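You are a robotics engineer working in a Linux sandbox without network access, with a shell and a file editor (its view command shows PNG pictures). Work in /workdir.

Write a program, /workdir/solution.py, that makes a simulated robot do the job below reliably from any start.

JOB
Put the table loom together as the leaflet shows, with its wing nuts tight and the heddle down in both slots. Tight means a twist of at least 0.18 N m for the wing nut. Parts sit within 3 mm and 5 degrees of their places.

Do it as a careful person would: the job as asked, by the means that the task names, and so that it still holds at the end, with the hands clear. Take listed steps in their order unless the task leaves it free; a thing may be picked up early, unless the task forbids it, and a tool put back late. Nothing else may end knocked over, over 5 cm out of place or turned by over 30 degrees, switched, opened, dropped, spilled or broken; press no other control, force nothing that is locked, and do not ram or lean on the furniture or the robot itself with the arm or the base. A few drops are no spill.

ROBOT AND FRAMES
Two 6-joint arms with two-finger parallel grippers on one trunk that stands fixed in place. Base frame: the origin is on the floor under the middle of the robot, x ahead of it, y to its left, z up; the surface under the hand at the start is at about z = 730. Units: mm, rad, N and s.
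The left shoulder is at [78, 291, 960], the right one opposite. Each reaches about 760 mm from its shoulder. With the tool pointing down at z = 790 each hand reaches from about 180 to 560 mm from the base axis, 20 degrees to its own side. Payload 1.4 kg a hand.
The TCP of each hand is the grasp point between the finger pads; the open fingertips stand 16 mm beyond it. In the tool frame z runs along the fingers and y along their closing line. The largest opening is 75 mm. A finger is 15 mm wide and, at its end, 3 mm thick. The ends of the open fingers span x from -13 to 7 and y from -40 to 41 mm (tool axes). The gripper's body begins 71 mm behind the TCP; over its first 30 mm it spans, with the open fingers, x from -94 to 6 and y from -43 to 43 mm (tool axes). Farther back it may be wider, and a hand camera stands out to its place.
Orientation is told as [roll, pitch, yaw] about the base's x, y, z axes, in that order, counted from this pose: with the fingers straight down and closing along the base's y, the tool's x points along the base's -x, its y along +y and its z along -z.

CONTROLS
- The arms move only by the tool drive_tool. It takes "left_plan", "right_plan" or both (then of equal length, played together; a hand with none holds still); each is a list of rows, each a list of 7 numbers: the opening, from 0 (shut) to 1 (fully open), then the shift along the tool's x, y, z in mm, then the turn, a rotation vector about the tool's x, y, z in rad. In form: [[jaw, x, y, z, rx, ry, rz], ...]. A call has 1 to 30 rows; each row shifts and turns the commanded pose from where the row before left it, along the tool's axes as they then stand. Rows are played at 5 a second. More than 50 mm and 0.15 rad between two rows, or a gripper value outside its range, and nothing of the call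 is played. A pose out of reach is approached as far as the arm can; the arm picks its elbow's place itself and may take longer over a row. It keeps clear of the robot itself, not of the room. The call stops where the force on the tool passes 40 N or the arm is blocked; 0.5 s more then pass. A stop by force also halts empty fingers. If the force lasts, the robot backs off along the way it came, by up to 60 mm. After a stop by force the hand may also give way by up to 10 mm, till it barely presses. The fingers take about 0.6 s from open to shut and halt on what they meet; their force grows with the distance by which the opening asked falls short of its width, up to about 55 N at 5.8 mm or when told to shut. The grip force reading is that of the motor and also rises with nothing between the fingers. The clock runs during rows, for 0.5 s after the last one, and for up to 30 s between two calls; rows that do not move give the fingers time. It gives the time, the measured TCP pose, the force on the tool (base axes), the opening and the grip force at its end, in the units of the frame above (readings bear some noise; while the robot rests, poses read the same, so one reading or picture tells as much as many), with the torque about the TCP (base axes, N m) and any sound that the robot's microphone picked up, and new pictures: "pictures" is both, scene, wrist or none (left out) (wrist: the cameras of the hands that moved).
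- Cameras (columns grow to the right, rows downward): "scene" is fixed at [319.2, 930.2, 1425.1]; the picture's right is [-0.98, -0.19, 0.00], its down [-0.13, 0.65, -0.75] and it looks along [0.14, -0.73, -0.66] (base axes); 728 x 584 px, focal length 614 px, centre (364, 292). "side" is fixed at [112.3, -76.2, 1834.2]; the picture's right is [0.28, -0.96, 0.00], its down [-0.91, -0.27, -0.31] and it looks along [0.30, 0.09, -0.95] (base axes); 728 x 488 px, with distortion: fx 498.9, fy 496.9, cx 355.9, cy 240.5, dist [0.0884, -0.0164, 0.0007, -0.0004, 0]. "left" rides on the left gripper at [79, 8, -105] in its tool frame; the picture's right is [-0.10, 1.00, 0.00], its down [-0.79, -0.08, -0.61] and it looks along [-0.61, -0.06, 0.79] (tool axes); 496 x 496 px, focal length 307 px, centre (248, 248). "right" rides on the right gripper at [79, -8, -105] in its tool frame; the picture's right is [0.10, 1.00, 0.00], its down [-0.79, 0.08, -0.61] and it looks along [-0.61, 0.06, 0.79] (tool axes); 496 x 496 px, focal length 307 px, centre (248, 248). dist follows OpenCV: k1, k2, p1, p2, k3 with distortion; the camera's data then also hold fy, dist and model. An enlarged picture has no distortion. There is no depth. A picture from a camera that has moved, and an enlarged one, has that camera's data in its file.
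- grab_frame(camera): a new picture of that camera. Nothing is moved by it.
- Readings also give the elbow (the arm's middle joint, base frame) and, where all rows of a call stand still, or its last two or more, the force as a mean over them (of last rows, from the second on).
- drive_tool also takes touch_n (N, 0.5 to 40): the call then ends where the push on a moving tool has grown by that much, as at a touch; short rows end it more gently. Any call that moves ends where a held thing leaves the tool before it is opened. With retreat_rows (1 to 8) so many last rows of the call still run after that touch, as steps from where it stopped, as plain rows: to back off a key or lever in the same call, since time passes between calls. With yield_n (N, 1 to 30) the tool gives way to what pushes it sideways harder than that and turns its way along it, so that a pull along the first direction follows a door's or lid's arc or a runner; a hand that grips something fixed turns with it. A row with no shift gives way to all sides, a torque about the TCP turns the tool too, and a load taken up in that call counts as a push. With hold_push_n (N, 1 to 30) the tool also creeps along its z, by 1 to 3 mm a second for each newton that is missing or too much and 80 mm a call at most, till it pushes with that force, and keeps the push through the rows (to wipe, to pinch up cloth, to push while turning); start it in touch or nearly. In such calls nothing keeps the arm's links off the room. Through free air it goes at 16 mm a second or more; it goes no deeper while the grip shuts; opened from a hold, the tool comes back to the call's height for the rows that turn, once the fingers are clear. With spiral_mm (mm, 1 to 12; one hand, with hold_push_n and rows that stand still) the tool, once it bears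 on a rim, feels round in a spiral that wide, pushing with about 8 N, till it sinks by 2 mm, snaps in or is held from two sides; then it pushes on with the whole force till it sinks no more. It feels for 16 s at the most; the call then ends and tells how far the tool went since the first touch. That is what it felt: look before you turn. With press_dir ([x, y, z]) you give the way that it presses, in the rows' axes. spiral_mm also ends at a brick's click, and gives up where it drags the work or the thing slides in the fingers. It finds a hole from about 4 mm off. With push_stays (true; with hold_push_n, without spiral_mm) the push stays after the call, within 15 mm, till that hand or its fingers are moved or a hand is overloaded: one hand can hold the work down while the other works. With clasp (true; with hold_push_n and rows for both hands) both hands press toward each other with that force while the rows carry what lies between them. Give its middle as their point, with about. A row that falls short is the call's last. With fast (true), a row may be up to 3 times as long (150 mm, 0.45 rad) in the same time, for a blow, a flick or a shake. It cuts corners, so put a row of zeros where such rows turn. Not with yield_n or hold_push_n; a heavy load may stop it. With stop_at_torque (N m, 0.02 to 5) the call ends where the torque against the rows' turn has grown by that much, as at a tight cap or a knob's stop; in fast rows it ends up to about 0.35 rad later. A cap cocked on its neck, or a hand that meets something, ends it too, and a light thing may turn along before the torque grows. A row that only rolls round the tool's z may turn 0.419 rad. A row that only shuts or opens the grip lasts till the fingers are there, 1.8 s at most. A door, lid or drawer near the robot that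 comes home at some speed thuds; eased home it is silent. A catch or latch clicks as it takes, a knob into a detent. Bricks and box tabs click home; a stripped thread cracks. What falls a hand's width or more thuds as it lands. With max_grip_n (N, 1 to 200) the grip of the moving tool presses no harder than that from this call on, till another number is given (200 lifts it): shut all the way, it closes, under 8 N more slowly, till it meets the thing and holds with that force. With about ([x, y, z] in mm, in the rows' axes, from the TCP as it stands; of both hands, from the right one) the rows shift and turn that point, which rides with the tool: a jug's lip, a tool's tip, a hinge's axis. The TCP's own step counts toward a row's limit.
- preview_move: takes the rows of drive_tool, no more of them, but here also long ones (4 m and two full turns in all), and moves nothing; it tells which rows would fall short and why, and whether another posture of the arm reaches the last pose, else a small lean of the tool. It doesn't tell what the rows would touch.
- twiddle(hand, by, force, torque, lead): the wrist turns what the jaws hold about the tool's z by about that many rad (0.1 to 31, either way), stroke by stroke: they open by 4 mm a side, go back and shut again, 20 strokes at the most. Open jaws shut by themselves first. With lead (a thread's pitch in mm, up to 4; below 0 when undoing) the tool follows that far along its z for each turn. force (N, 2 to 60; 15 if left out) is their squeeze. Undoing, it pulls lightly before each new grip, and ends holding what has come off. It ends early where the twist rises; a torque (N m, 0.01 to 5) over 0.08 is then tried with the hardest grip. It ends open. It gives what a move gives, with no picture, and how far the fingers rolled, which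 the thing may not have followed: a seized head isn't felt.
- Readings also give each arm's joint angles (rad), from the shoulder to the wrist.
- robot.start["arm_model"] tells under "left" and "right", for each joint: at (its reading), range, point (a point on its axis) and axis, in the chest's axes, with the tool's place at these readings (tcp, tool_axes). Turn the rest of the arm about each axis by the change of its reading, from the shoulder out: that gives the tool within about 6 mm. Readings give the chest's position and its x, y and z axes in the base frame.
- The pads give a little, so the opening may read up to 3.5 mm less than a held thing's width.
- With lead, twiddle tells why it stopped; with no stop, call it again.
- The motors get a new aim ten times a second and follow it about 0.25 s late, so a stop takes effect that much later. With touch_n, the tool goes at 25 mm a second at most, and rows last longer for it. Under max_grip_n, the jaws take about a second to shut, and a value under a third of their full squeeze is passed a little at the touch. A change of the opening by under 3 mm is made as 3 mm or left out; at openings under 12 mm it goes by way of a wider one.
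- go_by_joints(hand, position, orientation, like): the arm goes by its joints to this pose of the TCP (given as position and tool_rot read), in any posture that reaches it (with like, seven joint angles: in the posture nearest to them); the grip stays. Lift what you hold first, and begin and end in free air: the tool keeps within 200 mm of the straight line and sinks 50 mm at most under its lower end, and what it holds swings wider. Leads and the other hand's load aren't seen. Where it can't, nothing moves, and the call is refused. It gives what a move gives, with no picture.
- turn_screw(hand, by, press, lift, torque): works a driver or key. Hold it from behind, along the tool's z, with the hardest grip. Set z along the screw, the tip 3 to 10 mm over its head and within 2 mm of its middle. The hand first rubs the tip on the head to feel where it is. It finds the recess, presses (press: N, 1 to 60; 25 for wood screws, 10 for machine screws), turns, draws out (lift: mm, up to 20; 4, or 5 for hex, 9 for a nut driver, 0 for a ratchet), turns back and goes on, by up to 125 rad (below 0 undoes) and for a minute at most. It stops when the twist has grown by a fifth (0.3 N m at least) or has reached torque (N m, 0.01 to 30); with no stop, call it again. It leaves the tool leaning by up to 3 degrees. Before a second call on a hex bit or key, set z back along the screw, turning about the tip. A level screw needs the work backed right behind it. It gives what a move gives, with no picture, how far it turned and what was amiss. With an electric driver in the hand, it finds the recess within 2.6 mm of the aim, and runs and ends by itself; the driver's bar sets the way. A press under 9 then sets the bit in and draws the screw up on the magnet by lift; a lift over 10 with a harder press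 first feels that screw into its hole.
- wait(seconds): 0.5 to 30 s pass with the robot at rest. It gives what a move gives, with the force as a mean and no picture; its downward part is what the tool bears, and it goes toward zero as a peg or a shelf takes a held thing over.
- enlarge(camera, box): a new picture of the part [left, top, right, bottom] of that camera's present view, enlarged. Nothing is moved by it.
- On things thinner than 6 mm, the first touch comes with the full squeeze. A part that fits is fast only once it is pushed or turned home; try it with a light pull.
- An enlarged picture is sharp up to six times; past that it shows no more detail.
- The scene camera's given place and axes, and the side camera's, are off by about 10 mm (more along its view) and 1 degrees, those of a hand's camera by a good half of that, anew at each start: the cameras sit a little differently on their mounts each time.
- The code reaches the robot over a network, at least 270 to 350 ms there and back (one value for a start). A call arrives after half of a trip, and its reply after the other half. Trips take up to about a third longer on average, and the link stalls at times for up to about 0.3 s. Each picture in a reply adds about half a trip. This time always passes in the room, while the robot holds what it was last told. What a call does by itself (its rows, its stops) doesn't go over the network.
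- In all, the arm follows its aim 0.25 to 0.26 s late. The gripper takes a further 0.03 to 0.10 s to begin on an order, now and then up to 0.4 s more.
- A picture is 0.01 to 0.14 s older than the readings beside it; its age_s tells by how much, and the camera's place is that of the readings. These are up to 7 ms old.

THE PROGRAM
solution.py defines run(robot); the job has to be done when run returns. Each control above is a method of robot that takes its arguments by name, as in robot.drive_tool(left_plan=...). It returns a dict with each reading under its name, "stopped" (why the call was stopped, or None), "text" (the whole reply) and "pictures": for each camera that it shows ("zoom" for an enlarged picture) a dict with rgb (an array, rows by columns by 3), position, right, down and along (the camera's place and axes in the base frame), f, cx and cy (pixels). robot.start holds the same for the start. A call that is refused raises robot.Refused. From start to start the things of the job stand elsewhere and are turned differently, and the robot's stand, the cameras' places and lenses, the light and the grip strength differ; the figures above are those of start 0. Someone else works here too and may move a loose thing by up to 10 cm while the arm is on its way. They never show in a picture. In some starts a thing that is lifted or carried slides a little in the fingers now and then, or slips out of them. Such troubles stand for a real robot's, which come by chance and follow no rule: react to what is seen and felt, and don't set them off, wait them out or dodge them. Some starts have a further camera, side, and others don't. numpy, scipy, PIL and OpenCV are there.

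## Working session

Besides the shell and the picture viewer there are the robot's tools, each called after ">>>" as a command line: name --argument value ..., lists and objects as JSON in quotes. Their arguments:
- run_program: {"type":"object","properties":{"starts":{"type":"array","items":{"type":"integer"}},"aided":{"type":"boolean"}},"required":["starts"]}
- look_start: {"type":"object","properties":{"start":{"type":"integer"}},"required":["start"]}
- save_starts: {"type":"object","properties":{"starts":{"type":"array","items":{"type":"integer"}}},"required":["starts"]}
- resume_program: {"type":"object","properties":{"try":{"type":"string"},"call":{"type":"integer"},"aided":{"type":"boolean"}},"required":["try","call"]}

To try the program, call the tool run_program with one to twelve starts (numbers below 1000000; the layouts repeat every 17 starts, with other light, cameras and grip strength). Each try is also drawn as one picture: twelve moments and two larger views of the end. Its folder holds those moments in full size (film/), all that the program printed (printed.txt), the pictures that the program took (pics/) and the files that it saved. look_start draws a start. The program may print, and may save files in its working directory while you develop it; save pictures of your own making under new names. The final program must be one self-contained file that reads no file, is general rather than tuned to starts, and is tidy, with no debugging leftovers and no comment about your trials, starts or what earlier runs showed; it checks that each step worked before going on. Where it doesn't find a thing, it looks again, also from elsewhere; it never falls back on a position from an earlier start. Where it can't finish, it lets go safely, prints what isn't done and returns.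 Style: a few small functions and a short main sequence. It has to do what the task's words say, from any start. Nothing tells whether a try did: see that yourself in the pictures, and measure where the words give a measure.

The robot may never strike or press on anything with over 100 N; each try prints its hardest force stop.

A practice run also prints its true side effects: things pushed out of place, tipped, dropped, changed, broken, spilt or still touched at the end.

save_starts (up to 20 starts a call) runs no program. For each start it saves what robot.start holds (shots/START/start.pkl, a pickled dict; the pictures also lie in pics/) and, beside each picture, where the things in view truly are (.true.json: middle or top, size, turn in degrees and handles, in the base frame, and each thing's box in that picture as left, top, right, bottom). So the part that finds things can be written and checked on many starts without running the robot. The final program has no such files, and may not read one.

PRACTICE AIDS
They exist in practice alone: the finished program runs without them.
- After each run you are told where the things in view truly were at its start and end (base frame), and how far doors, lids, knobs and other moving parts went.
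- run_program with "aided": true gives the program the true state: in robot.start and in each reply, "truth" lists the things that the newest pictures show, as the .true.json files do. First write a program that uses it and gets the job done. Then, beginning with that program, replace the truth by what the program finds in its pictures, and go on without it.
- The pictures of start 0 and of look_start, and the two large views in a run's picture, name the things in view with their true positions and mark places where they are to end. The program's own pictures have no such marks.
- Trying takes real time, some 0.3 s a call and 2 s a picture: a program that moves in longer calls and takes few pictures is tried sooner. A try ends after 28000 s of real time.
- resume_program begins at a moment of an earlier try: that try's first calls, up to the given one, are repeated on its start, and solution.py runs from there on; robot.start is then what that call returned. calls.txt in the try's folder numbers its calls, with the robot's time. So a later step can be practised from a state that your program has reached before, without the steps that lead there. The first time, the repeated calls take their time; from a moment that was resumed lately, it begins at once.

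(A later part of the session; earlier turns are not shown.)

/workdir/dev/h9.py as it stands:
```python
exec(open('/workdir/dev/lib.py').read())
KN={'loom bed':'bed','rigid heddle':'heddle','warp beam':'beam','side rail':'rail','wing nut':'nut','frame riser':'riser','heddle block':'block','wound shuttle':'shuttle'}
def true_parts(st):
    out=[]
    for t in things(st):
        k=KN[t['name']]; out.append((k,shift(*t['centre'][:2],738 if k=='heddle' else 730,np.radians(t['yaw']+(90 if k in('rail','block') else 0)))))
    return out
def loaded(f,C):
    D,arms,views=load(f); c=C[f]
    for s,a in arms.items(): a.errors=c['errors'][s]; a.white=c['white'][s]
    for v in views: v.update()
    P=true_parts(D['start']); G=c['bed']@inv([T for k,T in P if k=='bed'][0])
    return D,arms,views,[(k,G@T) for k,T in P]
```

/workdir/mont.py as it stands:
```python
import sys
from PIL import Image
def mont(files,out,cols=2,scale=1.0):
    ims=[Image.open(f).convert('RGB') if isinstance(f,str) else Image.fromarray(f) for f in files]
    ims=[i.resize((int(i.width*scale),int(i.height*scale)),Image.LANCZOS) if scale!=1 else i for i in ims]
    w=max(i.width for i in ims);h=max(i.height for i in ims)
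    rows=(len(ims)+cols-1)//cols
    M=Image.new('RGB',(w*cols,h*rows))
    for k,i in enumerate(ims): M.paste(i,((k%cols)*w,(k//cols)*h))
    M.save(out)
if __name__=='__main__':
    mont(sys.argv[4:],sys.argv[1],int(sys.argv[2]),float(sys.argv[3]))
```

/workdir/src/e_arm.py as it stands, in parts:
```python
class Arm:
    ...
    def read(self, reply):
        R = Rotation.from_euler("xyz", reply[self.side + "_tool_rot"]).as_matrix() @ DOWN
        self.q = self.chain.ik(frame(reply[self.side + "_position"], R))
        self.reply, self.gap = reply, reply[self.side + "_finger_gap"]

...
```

```bash
cd /workdir; for s in 1 3 7 8 11 12 14 15 16; do echo "== $s"; python - <<EOF
import re
L=open('runs/034_start$s/notes.txt').read().split('\n')
out=[];cur=None
for l in L:
    if l.startswith('PLAN'):
        cur=[l.split()[1]+l.split()[2][0],0,0,'']; out.append(cur)
    elif l.startswith('stroke') and cur: cur[1]+=1
    elif l.startswith('at grasp') and cur: cur[2]+=1
    elif l.startswith('TROUBLE') and cur: cur[3]+='!'
print(' '.join(f"{a}:{c}/{b}{d}" for a,b,c,d in out))
EOF
done
```

```text
== 1
shuttler:1/1 riserr:2/1 riserr:1/1 riserl:1/2 riserl:1/3 raill:1/2 raill:1/1 beaml:2/1 beaml:1/7 nutr:1/2! nutr:1/3!!! nutr:1/4 nutr:4/2!!!
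== 3
shuttler:2/1 riserr:1/18! riserr:0/0!!! riserr:0/0! riserr:0/0!!
== 7
shuttler:3/1 riserr:1/1 riserr:4/2 riserl:2/2 riserr:1/1 raill:1/1 raill:1/3!!!!!!!
== 8
shuttler:1/1 riserr:2/3 riserr:2/2 riserr:2/2 riserr:2/1 raill:1/1 raill:1/3 beaml:1/2 beaml:1/18! beaml:1/2 nutr:1/2 nutr:1/2 nutr:1/2!!! nutr:1/18! nutr:1/18! nutr:1/18!
== 11
shuttler:2/2 riserr:1/1 riserr:2/2 riserr:1/2 riserl:2/7 raill:2/2 raill:0/0! raill:1/2 beaml:1/1 beaml:1/0 beamr:4/18!! beamr:1/18! beamr:1/0! beamr:1/0! beamr:1/0!
== 12
nutr:2/0 shuttler:2/0 shuttlel:1/1 riserr:1/1 riserr:1/10 riserl:2/2 riserl:2/2 raill:1/1 raill:1/18! raill:1/18! raill:1/18! raill:1/18! raill:1/2 beaml:1/2 beaml:1/3 nutr:1/2 nutl:1/3 nutl:1/3! nutl:2/9!!
== 14
shuttler:1/0! shuttler:2/1 riserr:1/6 riserr:1/18! riserr:1/7! riserr:1/4 riserr:4/18! riserr:2/1!!!
== 15
shuttler:3/0!!!
== 16
shuttler:1/1 riserr:2/1 riserr:2/1 riserl:1/1 riserr:1/2 raill:1/2 raill:1/0 railr:1/1 beaml:1/1 beaml:1/3 nutr:1/2 nutr:1/2 nutr:1/2 nutr:2/4 blockr:1/1 blockl:1/0 blockl:1/2 heddlel:4/0! heddlel:2/18!!!!!!
```

```bash
cd /workdir; f(){ grep -v "TEXT\|show\|   bed\|   held" runs/034_start$1/notes.txt | cut -c1-200; }; f 3 | sed -n 1,60p
```

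```text
bed [394.75  99.38] -99.06 10
found beam [572. 329.] 0.71
found beam [452. 284.] 0.66
found rail [428. 519.] 0.56
found rail [386. 415.] 0.55
spare rail [585.  71.] 0.27
spare rail [654.  27.] 0.16
found shuttle [ 620. -165.] 0.52
found block [ 272. -104.] 0.44
found block [664. 159.] 0.3
found riser [ 525. -111.] 0.51
found riser [ 451. -243.] 0.45
found riser [ 305. -342.] 0.42
found riser [ 287. -229.] 0.3
found nut [ 397. -139.] 0.38
found nut [ 560. -322.] 0.35
found nut [ 358. -258.] 0.33
found nut [ 324. -101.] 0.3
found heddle [593.  82.] 0.46
spare heddle [ 213. -171.] 0.22
spare heddle [536. 101.] 0.2
PLAN shuttle right [ 620. -165.] [356. 106. 750.] 0.68 -0.8 call 53 t 8591.44
inspect shuttle [-5.22  2.82 -0.09] -0.25 0.47 0
inspect shuttle [ 2.64  1.56 -5.33] -0.08 0.67 0
at grasp [ 2.91  2.22 -4.75] [0.3  0.64 0.64] F [-0.9, -0.9, 1.2]
inspect shuttle [ 0.1   0.04 -0.44] 0.04 0.71 0
at grasp [-0.04 -0.15 -1.9 ] [ 0.12  0.34 -1.39] F [0.3, -1.2, 3.0]
gripped 27.6 28.0
lifted 27.6
stroke shuttle 0 [  2.16   0.77 -14.33  -0.16  -0.16  -0.04] [-14.5  -14.16] F [0.4, 0.2, 2.2] err [-2.3 -0.3 -1.8  1. ]
home 0 [ 3.08 -1.11 -0.91 -0.08 -0.4  -0.23] F [-3.9, -3.9, 3.0] False
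misfit shuttle 0.68 [ 1.14 -0.39 -0.76 -0.46 -0.4   0.24]
TRUE ['shuttle[350, 104, 759] 81/0']
PLAN riser right [ 305. -342.] [292.  13. 750.] 0.0 -1.5 call 75 t 8641.14
inspect riser [ 1.97  3.9  -0.01] 14.32 0.76 0.47
inspect riser [ 0.    2.11 -0.07] -0.08 0.73 0.33
at grasp [0.8  1.97 0.82] [ 0.83 -0.15  0.93] F [-0.4, -0.2, 2.8]
gripped 22.8 24.0
lifted 22.8
stroke riser 0 [-0.07 -0.28  0.41  0.09 -0.15 -0.04] [0.41 0.41] F [0.7, 2.1, 8.2] err [4.6 0.6 0.4 0. ]
stroke riser 1 [ 0.24 -0.02  0.19 -0.13 -0.11  0.05] [0.19 0.19] F [2.7, 2.6, 8.7] err [5.2 0.6 0.2 0. ]
stroke riser 2 [-0.23  1.63  0.3   0.26 -0.07 -0.14] [0.3 0.3] F [1.8, 2.9, 9.4] err [4.7 0.9 0.3 0. ]
stroke riser 3 [ 0.45  0.15  0.19  0.21 -0.32  0.29] [0.19 0.19] F [0.9, 2.4, 10.6] err [5.  0.5 0.2 0. ]
stroke riser 4 [-0.15  0.55  0.15  0.22  0.13 -0.29] [0.15 0.15] F [1.6, 3.8, 8.4] err [4.2 0.8 0.1 1. ]
stroke riser 5 [-1.03 -0.12  0.21  0.27  0.18 -0.08] [0.21 0.21] F [0.6, 3.4, 8.8] err [4.3 0.9 0.2 1. ]
stroke riser 6 [ 0.07 -0.64  0.21  0.08 -0.25  0.12] [0.21 0.21] F [1.6, 2.5, 9.3] err [4.6 0.9 0.2 0. ]
stroke riser 7 [-0.01  0.85  0.15  0.13  0.03  0.23] [0.15 0.15] F [0.0, -0.4, 9.1] err [4.9 0.7 0.2 0. ]
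stroke riser 8 [-0.56 -0.38  0.35  0.24 -0.29  0.46] [0.35 0.35] F [-0.4, -0.1, 8.8] err [5.  1.5 0.3 0. ]
stroke riser 9 [ 1.65 -0.22  0.12  0.26 -0.15 -0.09] [0.12 0.12] F [2.7, 2.3, 9.6] err [4.1 0.3 0.1 0. ]
stroke riser 10 [-2.59  0.22  0.17  0.23 -0.02 -0.62] [0.17 0.17] F [1.8, 2.1, 9.4] err [4.4 0.8 0.2 0. ]
stroke riser 11 [ 1.04 -0.39  0.21  0.19  0.03 -0.28] [0.21 0.21] F [2.4, 4.5, 9.9] err [4.6 1.3 0.2 0. ]
stroke riser 12 [ 0.7   0.33  0.22  0.22 -0.01 -0.31] [0.22 0.22] F [2.3, 1.5, 8.8] err [4.6 0.5 0.2 0. ]
stroke riser 13 [-2.16 -0.52  0.15  0.14 -0.16  0.69] [0.15 0.15] F [0.0, 0.8, 9.5] err [4.5 0.7 0.1 0. ]
stroke riser 14 [ 2.08 -0.29  0.19 -0.17 -0.07  0.24] [0.19 0.19] F [1.7, 0.5, 8.8] err [4.7 0.7 0.2 0. ]
stroke riser 15 [-1.1   0.42  0.32  0.1  -0.09  0.29] [0.32 0.32] F [3.1, 2.3, 8.9] err [5.1 0.5 0.3 0. ]
stroke riser 16 [ 0.09  0.19  0.17 -0.06 -0.19 -0.28] [0.17 0.17] F [1.2, 2.4, 9.8] err [4.1 1.1 0.2 0. ]
stroke riser 17 [ 2.06  0.95  0.19  0.19 -0.23 -0.77] [0.19 0.19] F [2.5, 1.8, 11.4] err [4.2 0.5 0.2 0. ]
TROUBLE the riser does not go on call 144 bed[388, 97, 770] -99/0; riser[449, -236, 737] -68/0; riser[517, -111, 737] 152/0; riser[288, 13, 816] -60/0; riser[282, -224, 737] 70/0; rail[419, 514, 746] 
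down [-1.24  0.37 15.   -0.24  0.05 -0.02] F [-3.1, 1.8, 13.7]
inspect riser [ 7.37 -6.64  0.02] 3.59 0.38 0.15
```

```bash
cd /workdir; cat dev/m6.py; grep -n -i "spiral\|felt\|sank" runs/019_start7/notes.txt runs/019_start7/replies.txt runs/019_start7/printed.txt 2>/dev/null | cut -c1-300 | head -30
```

```text
def run(robot):
    bench=restore(Logged(robot),'/workdir/runs/011_start7/bench.pkl')
    for p in bench.parts: p.pose=flat(p.pose,TABLE+8*(p.kind=='heddle'))
    kind='riser'; seat=SEATS[kind][0][2]; entry=61; rise=entry+5
    ps=[next(plans(bench,p,[bench.bed.pose@seat@t for t in turns(kind,('riser','nut'))],rise),None) for p in bench.parts if p.kind==kind and p.seat is None]
    plan=min([p for p in ps if p],key=lambda p:p.cost); arm,part=plan.arm,plan.part; GRASP[0]=plan.grasp.pose
    seat=inv(bench.bed.pose)@plan.target
    held=pick(bench,plan); bed,held=line_up(bench,arm,part,held,seat,rise)
    S=seat@shift(yaw=yaw_of(held@GRASP[0]@inv(GRASP[0]))*0+yaw_of(GRASP[0]@frame(R=DOWN)))
    def seen():
        views=[look(arm)]; b,q=measure_bed(bench,views,bed,[(part.shape,views[0].tool@held,2.0)],(1.5,1.5,1,.003,.003,.003))
        return apply(inv(b@S),(arm.pose()@held)[:3,3])
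    def read(): return apply(inv(bed@S),(arm.pose()@held)[:3,3])
    for r,a in [(0,0)]+[(r,a) for r in (1.5,3) for a in (0,2,4,6,1,3,5,7)]:
        d=shift(*apply(frame(R=(bed@S)[:3,:3]),(r*np.cos(a*PI/4),r*np.sin(a*PI/4),0))[:2])
        arm.move(bed@raised(seat,entry+9)@inv(held),step=4)
        arm.move(d@bed@raised(seat,entry+1)@inv(held),step=2,rest=1); arm.settle(0.5,3); o=seen()
        arm.move(d@bed@raised(seat,entry-12)@inv(held),step=2,rest=2); z=read(); s=f'T r={r} a={a} seen {o} -> {seen()} F {arm.reply[arm.side+"_force"]}'
        if z[2]>entry-7:
            t0=arm.reply['clock']; arm.read(arm.robot.drive_tool(**{arm.side+'_plan':[[0,0,0,0,0,0,0]]*3},hold_push_n=4,spiral_mm=5)); arm.anchor()
            s+=f' SPIRAL {arm.reply["clock"]-t0:.0f}s {seen()} '+str(arm.reply['stopped'])+' '.join(l for l in arm.reply['text'].split('\n') if 'spiral' in l or 'felt' in l)
        note(s)
    arm.move(bed@raised(seat,entry+9)@inv(held),step=4)
runs/019_start7/notes.txt:19:T r=0 a=0 seen [ 0.1   0.17 61.26] -> [ 0.3   0.2  58.26] F [1.1, 1.0, 6.9] SPIRAL 18s [ 0.21  0.97 58.3 ] None
runs/019_start7/notes.txt:22:T r=1.5 a=4 seen [-1.93  0.86 62.09] -> [-2.24  1.04 58.28] F [-0.1, -1.5, 5.7] SPIRAL 18s [-2.51  1.75 58.25] None
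runs/019_start7/notes.txt:23:T r=1.5 a=6 seen [-2.04 -0.17 61.79] -> [-2.23 -0.3  58.25] F [0.4, 1.2, 5.0] SPIRAL 18s [-2.58  0.35 58.28] None
runs/019_start7/notes.txt:24:T r=1.5 a=1 seen [-0.73  2.18 59.12] -> [-1.19  2.14 58.27] F [2.9, 3.3, 6.9] SPIRAL 18s [-1.19  3.43 58.26] None
runs/019_start7/notes.txt:25:T r=1.5 a=3 seen [-3.1   1.92 63.09] -> [-1.3   2.13 58.25] F [-1.1, -0.5, 5.5] SPIRAL 18s [-1.62  2.16 58.32] None
runs/019_start7/notes.txt:26:T r=1.5 a=5 seen [-3.38  0.11 59.19] -> [-1.31 -0.41 58.09] F [2.5, 1.9, 7.4] SPIRAL 18s [-3.08  2.64 58.24] None
runs/019_start7/notes.txt:28:T r=3 a=0 seen [ 3.   -0.05 62.38] -> [ 4.74  0.12 58.11] F [-0.2, 1.0, 6.5] SPIRAL 18s [ 4.68  0.72 58.16] None
runs/019_start7/notes.txt:29:T r=3 a=2 seen [-1.86  5.09 63.44] -> [-1.4   6.22 58.42] F [0.4, 0.2, 3.4] SPIRAL 18s [-1.85  7.65 58.51] None
runs/019_start7/notes.txt:30:T r=3 a=4 seen [-5.96  1.55 61.31] -> [-4.82  1.87 58.29] F [0.7, 0.7, 5.1] SPIRAL 18s [-4.94  2.39 58.23] None
runs/019_start7/notes.txt:31:T r=3 a=6 seen [-3.7  -2.2  59.49] -> [-4.3  -2.42 58.03] F [3.6, 3.6, 6.8] SPIRAL 18s [-6.4   0.35 58.14] None
runs/019_start7/notes.txt:32:T r=3 a=1 seen [ 0.72  1.98 59.71] -> [ 0.72  1.91 58.12] F [-0.4, 0.7, 7.1] SPIRAL 18s [ 1.48  2.82 58.18] None
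runs/019_start7/notes.txt:33:T r=3 a=3 seen [-5.89  2.1  60.55] -> [-2.92  2.93 58.15] F [0.9, 2.0, 6.2] SPIRAL 18s [-4.91  5.87 58.  ] None
runs/019_start7/notes.txt:34:T r=3 a=5 seen [-5.23 -1.54 59.06] -> [-3.18 -1.88 58.06] F [0.0, 1.1, 5.8] SPIRAL 17s [-4.81  1.01 58.09] None
runs/019_start7/notes.txt:35:T r=3 a=7 seen [ 0.66 -1.36 60.52] -> [ 3.62 -0.5  57.84] F [1.3, 1.6, 8.0] SPIRAL 10s [ 1.76 -0.13 -1.13] stopped in row 3 (right hand): it sank and bears again, or is held from two sides; the commanded pose is now the measured one
runs/019_start7/replies.txt:805:#53 drive_tool [('right_plan', 3), ('hold_push_n', 4), ('spiral_mm', 5)]
runs/019_start7/replies.txt:1213:#79 drive_tool [('right_plan', 3), ('hold_push_n', 4), ('spiral_mm', 5)]
runs/019_start7/replies.txt:1365:#89 drive_tool [('right_plan', 3), ('hold_push_n', 4), ('spiral_mm', 5)]
runs/019_start7/replies.txt:1517:#99 drive_tool [('right_plan', 3), ('hold_push_n', 4), ('spiral_mm', 5)]
runs/019_start7/replies.txt:1669:#109 drive_tool [('right_plan', 3), ('hold_push_n', 4), ('spiral_mm', 5)]
runs/019_start7/replies.txt:1821:#119 drive_tool [('right_plan', 3), ('hold_push_n', 4), ('spiral_mm', 5)]
runs/019_start7/replies.txt:2101:#137 drive_tool [('right_plan', 3), ('hold_push_n', 4), ('spiral_mm', 5)]
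runs/019_start7/replies.txt:2253:#147 drive_tool [('right_plan', 3), ('hold_push_n', 4), ('spiral_mm', 5)]
runs/019_start7/replies.txt:2405:#157 drive_tool [('right_plan', 3), ('hold_push_n', 4), ('spiral_mm', 5)]
runs/019_start7/replies.txt:2557:#167 drive_tool [('right_plan', 3), ('hold_push_n', 4), ('spiral_mm', 5)]
runs/019_start7/replies.txt:2709:#177 drive_tool [('right_plan', 3), ('hold_push_n', 4), ('spiral_mm', 5)]
runs/019_start7/replies.txt:2861:#187 drive_tool [('right_plan', 3), ('hold_push_n', 4), ('spiral_mm', 5)]
runs/019_start7/replies.txt:3013:#197 drive_tool [('right_plan', 3), ('hold_push_n', 4), ('spiral_mm', 5)]
runs/019_start7/replies.txt:3165:#207 drive_tool [('right_plan', 3), ('hold_push_n', 4), ('spiral_mm', 5)]
runs/019_start7/replies.txt:3189:stopped in row 3 (right hand): it sank and bears again, or is held from two sides; the commanded pose is now the measured one
```

```bash
cd /workdir; sed -n 38,75p runs/034_start3/notes.txt | cut -c1-170; python mont.py tmp/a.png 3 1 runs/034_start3/show_00{7,8,9}.jpg runs/034_start3/show_01{0,1,2}.jpg
```

```text
  show 5
stroke shuttle 0 [  2.16   0.77 -14.33  -0.16  -0.16  -0.04] [-14.5  -14.16] F [0.4, 0.2, 2.2] err [-2.3 -0.3 -1.8  1. ]
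home 0 [ 3.08 -1.11 -0.91 -0.08 -0.4  -0.23] F [-3.9, -3.9, 3.0] False
   bed 0.49 [ 0.23  1.67  0.45 -0.07  0.23 -0.52]
misfit shuttle 0.68 [ 1.14 -0.39 -0.76 -0.46 -0.4   0.24]
  show 6
TRUE ['shuttle[350, 104, 759] 81/0']
PLAN riser right [ 305. -342.] [292.  13. 750.] 0.0 -1.5 call 75 t 8641.14
inspect riser [ 1.97  3.9  -0.01] 14.32 0.76 0.47
  show 7
inspect riser [ 0.    2.11 -0.07] -0.08 0.73 0.33
  show 8
at grasp [0.8  1.97 0.82] [ 0.83 -0.15  0.93] F [-0.4, -0.2, 2.8]
gripped 22.8 24.0
lifted 22.8
   held 0.67 [-2.15  0.42  0.57  0.68 -0.   -0.01] 22.8
   bed 0.48 [-4.15 -1.38  0.4   0.11  0.01  0.82]
  show 9
   held 0.68 [-2.01  0.28  0.5   0.51 -0.12 -0.01] 22.8
   bed 0.47 [-0.33 -1.46  0.26  0.04  0.01  0.03]
  show 10
stroke riser 0 [-0.07 -0.28  0.41  0.09 -0.15 -0.04] [0.41 0.41] F [0.7, 2.1, 8.2] err [4.6 0.6 0.4 0. ]
   held 0.67 [-1.95  0.38  0.48  0.64 -0.11 -0.01] 22.8
   bed 0.47 [ 0.03 -0.1   0.49  0.05  0.02 -0.01]
  show 11
stroke riser 1 [ 0.24 -0.02  0.19 -0.13 -0.11  0.05] [0.19 0.19] F [2.7, 2.6, 8.7] err [5.2 0.6 0.2 0. ]
   held 0.69 [-2.    0.31  0.5   0.59 -0.13 -0.01] 22.8
   bed 0.48 [ 1.24  2.09  0.23  0.02  0.01 -0.27]
  show 12
stroke riser 2 [-0.23  1.63  0.3   0.26 -0.07 -0.14] [0.3 0.3] F [1.8, 2.9, 9.4] err [4.7 0.9 0.3 0. ]
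   held 0.68 [-1.91  0.25  0.47  0.57 -0.17 -0.01] 22.8
   bed 0.49 [0.06 0.54 0.25 0.03 0.01 0.04]
  show 13
stroke riser 3 [ 0.45  0.15  0.19  0.21 -0.32  0.29] [0.19 0.19] F [0.9, 2.4, 10.6] err [5.  0.5 0.2 0. ]
   held 0.67 [-2.01  0.31  0.48  0.5  -0.04 -0.01] 22.8
   bed 0.48 [-1.01 -1.81  0.37  0.04  0.02  0.2 ]
  show 14
stroke riser 4 [-0.15  0.55  0.15  0.22  0.13 -0.29] [0.15 0.15] F [1.6, 3.8, 8.4] err [4.2 0.8 0.1 1. ]
```

View /workdir/tmp/a.png

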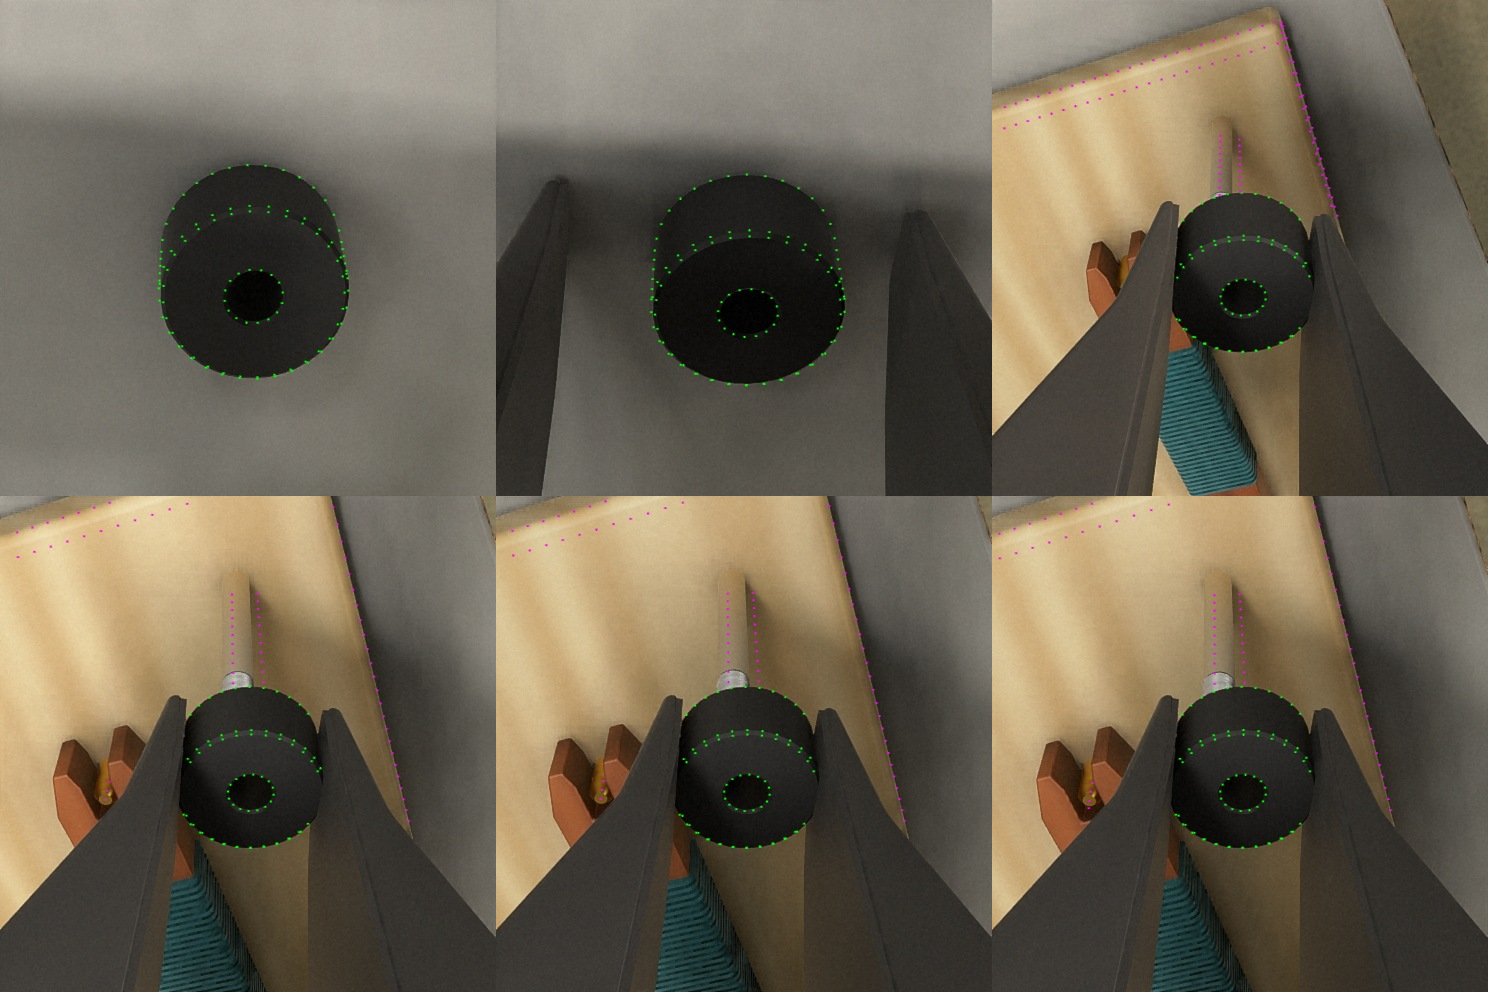

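```bash
cd /workdir; cat dev/pics.py dev/lib.py; ls runs/034_start3/pics | head -20; ls runs/034_start3/pics | wc -l; cat runs/034_start3/pics/$(ls runs/034_start3/pics | grep json | sed -n 50p) | head -c 700
```

```text
exec(open('/workdir/dev/h9.py').read()); exec(open('/workdir/dev/save.py').read())
import json
from PIL import Image
def picture(path):
    d=json.load(open(path[:-4]+'.json')); d['rgb']=np.array(Image.open(path).convert('RGB')); return d
def view_of(arm,path,gap=75):
    p=picture(path); arm.q=arm.chain.ik(camera_pose(p)@inv(arm.lens)); arm.gap=gap; return View(arm,p)
def run_views(run,lo,hi,pkl='bench51.pkl'):
    b=restore(None,f'/workdir/runs/{run}/{pkl}'); out=[]
    for f in sorted(glob.glob(f'/workdir/runs/{run}/pics/*.png')):
        n,side=os.path.basename(f)[:-4].split('_')[:2]
        if lo<=int(n)<=hi and side in('left','right'): out.append(view_of(b.arms[side=='right'],f))
    return b,out
import sys,glob,pickle,time,os; import inspect as pyinspect
sys.path.insert(0,'/workdir')
for _f in sorted(glob.glob('/workdir/src/[a-y]_*.py')): exec(open(_f).read())
from mont import mont
from scipy.spatial import cKDTree
np.set_printoptions(precision=2,suppress=True,linewidth=200)
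class Fake:
    def __init__(s,start): s.start=start
def things(st):
    t=st['truth']; return t['things'] if isinstance(t,dict) else t
def load(path):
    D=pickle.load(open(path,'rb')); rb=Fake(D['start']); arms={s:Arm(rb,s) for s in('left','right')}; views=[]
    for l in D['log']:
        a=arms[l['side']]; a.q=a.chain.ik(camera_pose(l['pic'])@inv(a.lens)); a.gap=l['gap']; v=View(a,l['pic']); v.kind=l.get('kind'); views.append(v)
    return D,arms,views
def draw(view,items,others=(),scale=1):
    img=cv2.resize(view.rgb,None,fx=scale,fy=scale,interpolation=cv2.INTER_CUBIC)
    for k,(shape,T) in enumerate(items):
        i,w=outline(view,shape,T,[*others,*hand_of(view,shape)])
        for u in (view.project(apply(T,shape.points[i]))+0.5)*scale-0.5:
            cv2.circle(img,tuple(np.rint(u*8).astype(int)),6,[(0,255,0),(255,0,255),(0,255,255)][k%3],-1,cv2.LINE_AA,3)
    return img
def refine(build,obs,free,rounds=4,fixed={},psig=1.5):
    P={k:v.default for k,v in pyinspect.signature(build).parameters.items()}; P.update(fixed)
    for rd in range(rounds):
        cache={}
        def shapes(kw):
            key=str(kw)
            if key not in cache:
                S=build(**{**P,**kw}); Ds=[]
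                for k in free:
                    S2=build(**{**P,**kw,k:P[k]+0.02})
                    d,j=cKDTree(np.c_[S2.points,np.abs(S2.along)*3]).query(np.c_[S.points,np.abs(S.along)*3])
                    D=S2.points[j]-S.points; D-=S.along*(D*S.along).sum(1)[:,None]; D[norm(D)>0.1]=0
                    Ds.append(D/0.02)
                cache[key]=S,np.array(Ds)
            return cache[key]
        n=len(free); HH=np.eye(n)/psig**2; gg=np.zeros(n); qs=[]
        for o in obs:
            S,Ds=shapes(o.get('kw',{})); T0=o['T']; piv=o.get('pivot',T0); oth=o.get('others',())
            T,q,_=fit(o['views'],S,o.get('Tf',T0),o['sigma'],piv,oth,reaches=o.get('first',(8,6,4,3,2,1.5)) if rd==0 else (3,2,1.5))
            o['Tf']=T; o['S']=S; o['q']=q; qs.append(q)
            H=np.zeros((6+n,6+n)); g=np.zeros(6+n); sg=np.array(o['sigma'],float)
            H[:6,:6]=np.diag(sg**-2); g[:6]=-H[:6,:6]@untwist(inv(piv)@T@inv(T0)@piv)
            for v in o['views']:
                i,w0=outline(v,S,T,[*oth,*hand_of(v,S)])
                if not len(i): continue
                u,nn,J=linearise(v,S,T,i,piv); reach=3 if rd<rounds-2 else 1.5
                off,w=find_edges(v,u,nn,reach); w=w*w0/(1+(off/reach)**2)**2*o.get('w',1)
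                Jp=np.stack([((v.project(apply(T,S.points[i]+0.01*D[i]))-u)*nn).sum(1)/0.01 for D in Ds],1)
                A=np.c_[J,Jp]; H+=(A.T*w)@A; g+=(A.T*w)@off
            K=np.linalg.solve(H[:6,:6],H[:6,6:]).T
            HH+=H[6:,6:]-K@H[:6,6:]; gg+=g[6:]-K@g[:6]
        d=np.linalg.solve(HH,gg)
        for k,x in zip(free,d): P[k]=round(float(P[k]+x),2)
    print('q',np.round(np.mean(qs),3),', '.join(f'{k}={P[k]}' for k in free))
    return P
000_left.json
000_left.png
000_right.json
000_right.png
000_scene.json
000_scene.png
000_side.json
000_side.png
009_left.json
009_left.png
011_left.json
011_left.png
014_left.json
014_left.png
017_left.json
017_left.png
019_left.json
019_left.png
022_left.json
022_left.png
270
{"position": [259.4, -69.0, 936.1], "right": [-0.8994, 0.4347, 0.0461], "down": [0.3781, 0.7207, 0.5811], "along": [0.2194, 0.5401, -0.8126], "f": 864.7, "cx": 239.5, "cy": 300.1, "age_s": 0.122}
```

```bash
cd /workdir; for s in 1 3 7 8 11 12 14 16; do echo "== $s"; grep "^stroke" runs/034_start$s/notes.txt | python -c "
import sys,re
import numpy as np
rows=[]
for l in sys.stdin:
    w=l.split(); e=l.split('err')[1].strip()
    if e=='None': continue
    e=np.array(e.strip('[]').split(),float)
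    if w[2]=='0': rows.append([w[1],[]])
    if rows: rows[-1][1].append(e)
print(' | '.join(f'{k} n={len(v)} {np.median(v,axis=0).round(1)}' for k,v in rows))
"; done
```

```text
== 1
shuttle n=1 [ 0.   0.4 -2.1  0. ] | riser n=1 [ 0.7 -1.5 -2.4  0. ] | riser n=1 [-1.9  0.4  0.   0. ] | riser n=2 [1.  1.  0.7 0. ] | riser n=3 [ 1.2 -1.  -0.8  1. ] | rail n=2 [-0.8 -2.  -1.2  0.5] | rail n=1 [0.5 0.4 0.8 1. ] | beam n=1 [ 0.5 -0.7 -1.   2. ] | beam n=7 [ 0.4 -1.7 -1.6  0. ] | nut n=2 [-0.1  1.  -1.2  1. ] | nut n=3 [0.7 0.3 0.1 2. ] | nut n=4 [-0.1 -1.6 13.4  0. ] | nut n=2 [ 1.7  1.8 -2.2  3. ]
== 3
shuttle n=1 [-2.3 -0.3 -1.8  1. ] | riser n=18 [4.6 0.7 0.2 0. ]
== 7
shuttle n=1 [-0.5  0.4 -0.7  1. ] | riser n=1 [-0.6  0.   0.   0. ] | riser n=2 [ 0.8 -0.5 -0.4  0.5] | riser n=2 [0.8 0.  0.2 1. ] | riser n=1 [1.2 0.9 2.7 1. ] | rail n=1 [0.8 0.9 0.8 0. ] | rail n=3 [ 2.6 -1.3  0.6  2. ]
== 8
shuttle n=1 [-0.2  0.2 -0.2  1. ] | riser n=3 [-0.3 -0.3  0.2  1. ] | riser n=2 [ 1.1  0.4 -1.9  0. ] | riser n=2 [1.6 0.4 1.  1.5] | riser n=1 [ 2.5 -1.8  1.   0. ] | rail n=1 [1.3 0.6 0.4 1. ] | rail n=3 [0.3 0.4 1.  1. ] | beam n=2 [ 0.4 -0.8 -3.5  1.5] | beam n=18 [-5.   0.1 -0.4  0. ] | beam n=2 [ 0.4 -1.  -1.   2. ] | nut n=2 [-0.8 -1.2 -1.8  0.5] | nut n=2 [-0.4  0.1  0.5  0.5] | nut n=18 [-0.7  0.4 15.2  0. ] | nut n=18 [ 0.2 -0.8 16.   0. ] | nut n=18 [ 0.6  0.2 17.1  0. ]
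== 11
shuttle n=2 [ 0.6 -1.  -2.1  0. ] | riser n=1 [ 0.  -1.1 -0.6  0. ] | riser n=2 [ 0.3 -0.8 -2.8  1. ] | riser n=2 [-1.7  1.8  1.1  1. ] | riser n=7 [-5.2 -2.8 -2.6  1. ] | rail n=2 [-0.2  0.1 -1.   0. ] | rail n=2 [0.7 1.6 1.2 1. ] | beam n=1 [-1.8  1.  -1.5  0. ] | beam n=18 [ 9.3  0.4 -2.4  1. ]
== 12
shuttle n=1 [ 0.5 -0.1 -0.8  0. ] | riser n=1 [-0.1 -0.7  1.5  1. ] | riser n=10 [ 6.1  2.1 -2.2  2. ] | riser n=2 [ 1.2  2.2 -1.1  2. ] | riser n=2 [-0.6 -1.2 -0.1  3. ] | rail n=1 [ 1.8  1.1 -0.1  1. ] | rail n=18 [ 2.4 -2.8  0.2  2.5] | rail n=18 [ 2.6 -2.5 -0.3  2. ] | rail n=18 [ 2.9 -2.7 -0.3  2. ] | rail n=18 [ 2.6 -2.5  0.1  2. ] | rail n=2 [ 1.4 -2.2  0.9  1.5] | beam n=2 [-0.4 -0.7 -3.2  2. ] | beam n=3 [ 1.4  0.8 -0.4  0. ] | nut n=3 [ 1.1  0.  -0.9  0. ] | nut n=3 [-0.9  0.8 -0.5  0. ] | nut n=9 [-2.  -4.8  9.6  0. ]
== 14
shuttle n=1 [-0.5  0.5 -1.1  0. ] | riser n=6 [ 2.4  0.4 -0.5  0. ] | riser n=18 [ 0.   0.4 -0.8  9. ] | riser n=7 [-0.3 -0.1 -0.1  2. ] | riser n=4 [ 0.  -0.6 -0.4  3. ] | riser n=18 [0.1 0.4 0.  1. ] | riser n=1 [ 0.7 -0.6  0.3  0. ]
== 16
shuttle n=1 [ 1.1 -0.3 -1.9  1. ] | riser n=1 [ 0.8 -0.4  0.1  1. ] | riser n=1 [ 1.9  1.7 -1.1  0. ] | riser n=1 [ 0.2  0.4 -0.2  0. ] | riser n=2 [-0.1 -2.2  1.5  1. ] | rail n=2 [-0.4 -0.2 -1.1  1. ] | rail n=1 [-1.9 -0.2  2.3  1. ] | beam n=1 [-0.7 -1.  -2.3  1. ] | beam n=3 [ 1.1 -0.4 -1.7  0. ] | nut n=2 [ 0.4 -1.8 -2.4  0. ] | nut n=2 [ 0.6 -1.2 -0.8  0.5] | nut n=4 [0.6 1.5 0.2 0.5] | block n=1 [ 0.1 -1.3 -1.   1. ] | block n=2 [-0.4 -0.8 -1.2  1. ] | heddle n=18 [-3.6 -1.6 -8.5  6.5]
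```

```bash
cd /workdir; cat > dev/sh.py <<'EOF'
# sh.py run pattern [k] : list show numbers before matching stroke lines
import sys,re
L=open(f'/workdir/runs/{sys.argv[1]}/notes.txt').read().split('\n'); last=None
for i,l in enumerate(L):
    if l.startswith('  show'): last=int(l.split()[1])
    elif re.search(sys.argv[2],l): print(i+1,f'[s{last}]',l[:int(sys.argv[3]) if len(sys.argv)>3 else 190])
EOF
python dev/sh.py 034_start8 "PLAN|TROUBLE|stroke \w+ [01] |TIGHTEN|^nut |HALT|gripped|lifted" | sed -n 38,200p | cut -c1-175
```

```text
217 [s50] stroke beam 1 [-0.32  0.39 -7.94 -0.32  0.16  0.33] [-7.65 -8.24] F [-0.2, -0.7, 3.9] err [ 0.1 -1.2 -4.4  2. ]
224 [s51] PLAN beam left [311. 262.] [253.  59. 782.] 0.45 -0.86 call 255 t 8923.79
230 [s53] gripped 25.1 26.0
231 [s53] lifted 25.1
238 [s55] stroke beam 0 [-2.13  0.59  0.06 -0.27  0.07 -0.4 ] [ 0.19 -0.07] F [1.0, -1.8, 10.7] err [-4.9 -0.4 -0.4  0. ]
242 [s56] stroke beam 1 [ 0.63  2.25  0.11 -0.09 -0.23 -0.47] [-0.31  0.52] F [1.2, -1.2, 9.9] err [-4.3  0.5 -0.4  0. ]
307 [s72] TROUBLE the beam does not go on call 301 bed[346, 69, 770] -83/0; riser[444, -24, 757] 175/0; riser[418, 184, 757] 77/0; riser[249, 162, 757] -156/0; riser[275, -46,
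325 [s74] PLAN beam left [417. 380.] [252.  60. 782.] 0.0 -1.09 call 340 t 9170.39
331 [s76] gripped 25.4 26.0
332 [s76] lifted 25.4
339 [s78] stroke beam 0 [-0.97  1.35 -0.44  0.34 -0.07 -0.74] [-0.55 -0.32] F [-0.9, 0.5, 11.9] err [ 0.2 -0.2 -0.9  2. ]
343 [s79] stroke beam 1 [  0.32  -1.39 -14.46  -0.22   0.38   0.67] [-13.77 -15.14] F [-0.1, 1.8, 2.1] err [ 0.7 -1.8 -1.   2. ]
350 [s80] PLAN nut right [ 405. -329.] [267. -46. 804.] 0.0 -1.5 call 364 t 9235.5
356 [s82] gripped 13.4 14.66
357 [s82] lifted 13.4
364 [s84] stroke nut 0 [ 0.5  -1.06 -1.54 -1.07  0.43  0.02] [-1.54 -1.54] F [1.1, 1.0, 9.8] err None
368 [s85] stroke nut 1 [ 1.93  0.47 -7.03  0.24  0.34  0.38] [-7.03 -7.03] F [-1.1, 0.5, 6.4] err None
369 [s85] TIGHTEN right 0.24 0.0 0.26 call 387
372 [s86] nut 0.66 5.6 51.79
375 [s87] nut 0.72 5.81 52.04
379 [s88] nut 0.61 5.63 169.25
383 [s89] nut 0.63 5.1 170.3
387 [s90] nut 0.6 4.77 172.26
391 [s91] nut 0.64 4.23 172.25
395 [s92] nut 0.55 3.72 172.95
399 [s93] nut 0.64 3.12 173.0
403 [s94] nut 0.62 2.76 172.86
407 [s95] nut 0.62 2.15 172.7
411 [s96] nut 0.59 1.63 173.65
415 [s97] nut 0.41 1.12 171.23
419 [s98] nut 0.54 0.8 171.52
423 [s99] nut 0.51 0.07 171.92
432 [s100] nut 0.4 -0.28 178.25
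433 [s100] PLAN nut right [ 251. -150.] [433. -22. 804.] 0.0 -1.42 call 447 t 9516.73
439 [s102] gripped 13.3 14.66
440 [s102] lifted 13.3
447 [s104] stroke nut 0 [-4.76 -0.3  -1.48  0.86  0.61 -0.06] [-1.48 -1.48] F [4.5, 5.2, 7.9] err [-0.4 -1.1 -1.5  1. ]
451 [s105] stroke nut 1 [ 1.02  0.19 -7.02  1.06  0.35  0.03] [-7.02 -7.02] F [-0.1, 0.4, 3.3] err [-1.2 -1.2 -2.   0. ]
452 [s105] TIGHTEN right 0.12 0.0 0.28 call 468
455 [s106] nut 0.48 5.77 120.54
458 [s107] nut 0.54 5.73 120.07
462 [s108] nut 0.6 5.46 161.98
466 [s109] nut 0.64 4.98 162.14
470 [s110] nut 0.66 4.41 164.42
474 [s111] nut 0.65 3.88 162.63
478 [s112] nut 0.6 3.53 164.13
482 [s113] nut 0.64 3.13 163.68
486 [s114] nut 0.6 2.6 165.04
490 [s115] nut 0.6 2.09 168.02
494 [s116] nut 0.55 1.59 162.45
498 [s117] nut 0.56 1.11 165.13
502 [s118] nut 0.57 0.52 161.07
503 [s118] HALT stopped in row 11 (right hand): the held thing left the tool; the commanded pose is now the measured one []
507 [s119] nut 0.59 0.43 -107.98
512 [s120] nut 0.33 0.1 -83.13
522 [s121] nut 0.58 -0.05 67.32
523 [s121] PLAN nut right [ 556. -169.] [236. 163. 804.] 0.45 -1.02 call 536 t 9772.54
529 [s123] gripped 12.9 14.66
530 [s123] lifted 12.9
537 [s125] stroke nut 0 [ 2.4  -0.83  0.48 -0.46  0.06  0.25] [0.48 0.48] F [1.4, 5.0, 7.9] err [-0.3  0.4  0.5  1. ]
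541 [s126] stroke nut 1 [-0.28 -0.23 -4.52 -0.08  0.   -0.57] [-4.52 -4.52] F [0.5, 1.4, 5.3] err [-0.6 -0.2  0.5  0. ]
542 [s126] TIGHTEN left 0.1 0.28 0.18 call 558
545 [s127] nut 0.19 6.22 23.81
546 [s127] TROUBLE the nut is not on its bolt call 563 bed[346, 69, 770] -83/0; riser[444, -25, 757] 175/0; riser[418, 184, 757] 77/0; riser[249, 162, 757] -156/0; riser[275, 
548 [s127] TROUBLE the bed is not where it was call 595 bed[346, 69, 770] -83/0; riser[444, -25, 757] 175/0; riser[418, 184, 757] 77/0; riser[249, 162, 757] -156/0; riser[275,
549 [s127] HALT None ["right hand out of reach, approached as far as the arm can: row 2 (row 2: the arm would meet the robot's body; short by 7.0 mm and 0.035 rad)"]
550 [s127] TROUBLE the arm was stopped on its way call 602 bed[346, 69, 770] -83/0; riser[444, -25, 757] 175/0; riser[418, 184, 757] 77/0; riser[249, 162, 757] -156/0; riser[2
557 [s127] PLAN nut right [510. -91.] [240. 162. 804.] 0.45 -1.02 call 638 t 9927.78
563 [s129] gripped 12.6 14.66
564 [s129] lifted 12.6
571 [s131] stroke nut 0 [ 7.14  2.44 11.67  0.21 -1.39 -0.13] [11.67 11.67] F [0.4, 1.3, 10.2] err [-5.7  5.4 16.7  0. ]
575 [s132] stroke nut 1 [ 1.03  0.15  9.87  1.2  -0.79  0.29] [9.87 9.87] F [2.0, 1.6, 8.5] err [-1.2  0.8 14.9  0. ]
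640 [s148] TROUBLE the nut does not go on call 705 bed[346, 69, 770] -83/0; riser[444, -25, 757] 175/0; riser[418, 184, 757] 76/0; riser[249, 162, 757] -156/0; riser[275, -46,
654 [s150] PLAN nut right [ 360. -520.] [239. 163. 804.] 0.0 -1.24 call 747 t 201.98
660 [s152] gripped 13.4 14.66
661 [s152] lifted 13.4
668 [s154] stroke nut 0 [-2.96 -0.13 10.54  0.32  3.29  0.06] [10.54 10.54] F [2.0, 2.8, 9.3] err [-1.5 -2.  15.5  0. ]
672 [s155] stroke nut 1 [ 3.12  1.65 11.02  1.1   0.12 -0.67] [11.02 11.02] F [1.7, 0.5, 9.4] err [ 1.3  3.1 16.   0. ]
737 [s171] TROUBLE the nut does not go on call 817 bed[346, 69, 770] -83/0; riser[444, -25, 757] 175/0; riser[418, 184, 757] 76/0; riser[249, 163, 757] -156/0; riser[275, -46,
751 [s173] PLAN nut right [ 363. -524.] [239. 164. 804.] 0.0 -1.22 call 860 t 477.02
757 [s175] gripped 13.5 14.66
758 [s175] lifted 13.5
765 [s177] stroke nut 0 [-1.68 -1.59 11.74 -0.19  2.31  0.13] [11.74 11.74] F [2.1, 2.1, 10.0] err [ 0.3 -2.2 16.7  0. ]
769 [s178] stroke nut 1 [ 2.23  3.8  11.77  1.3   0.46 -0.46] [11.77 11.77] F [0.8, -1.6, 8.0] err [-0.8  4.  16.8  0. ]
834 [s194] TROUBLE the nut does not go on call 930 bed[346, 69, 770] -83/0; riser[444, -24, 757] 175/0; riser[418, 184, 757] 76/0; riser[250, 163, 757] -156/0; riser[275, -46,
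```

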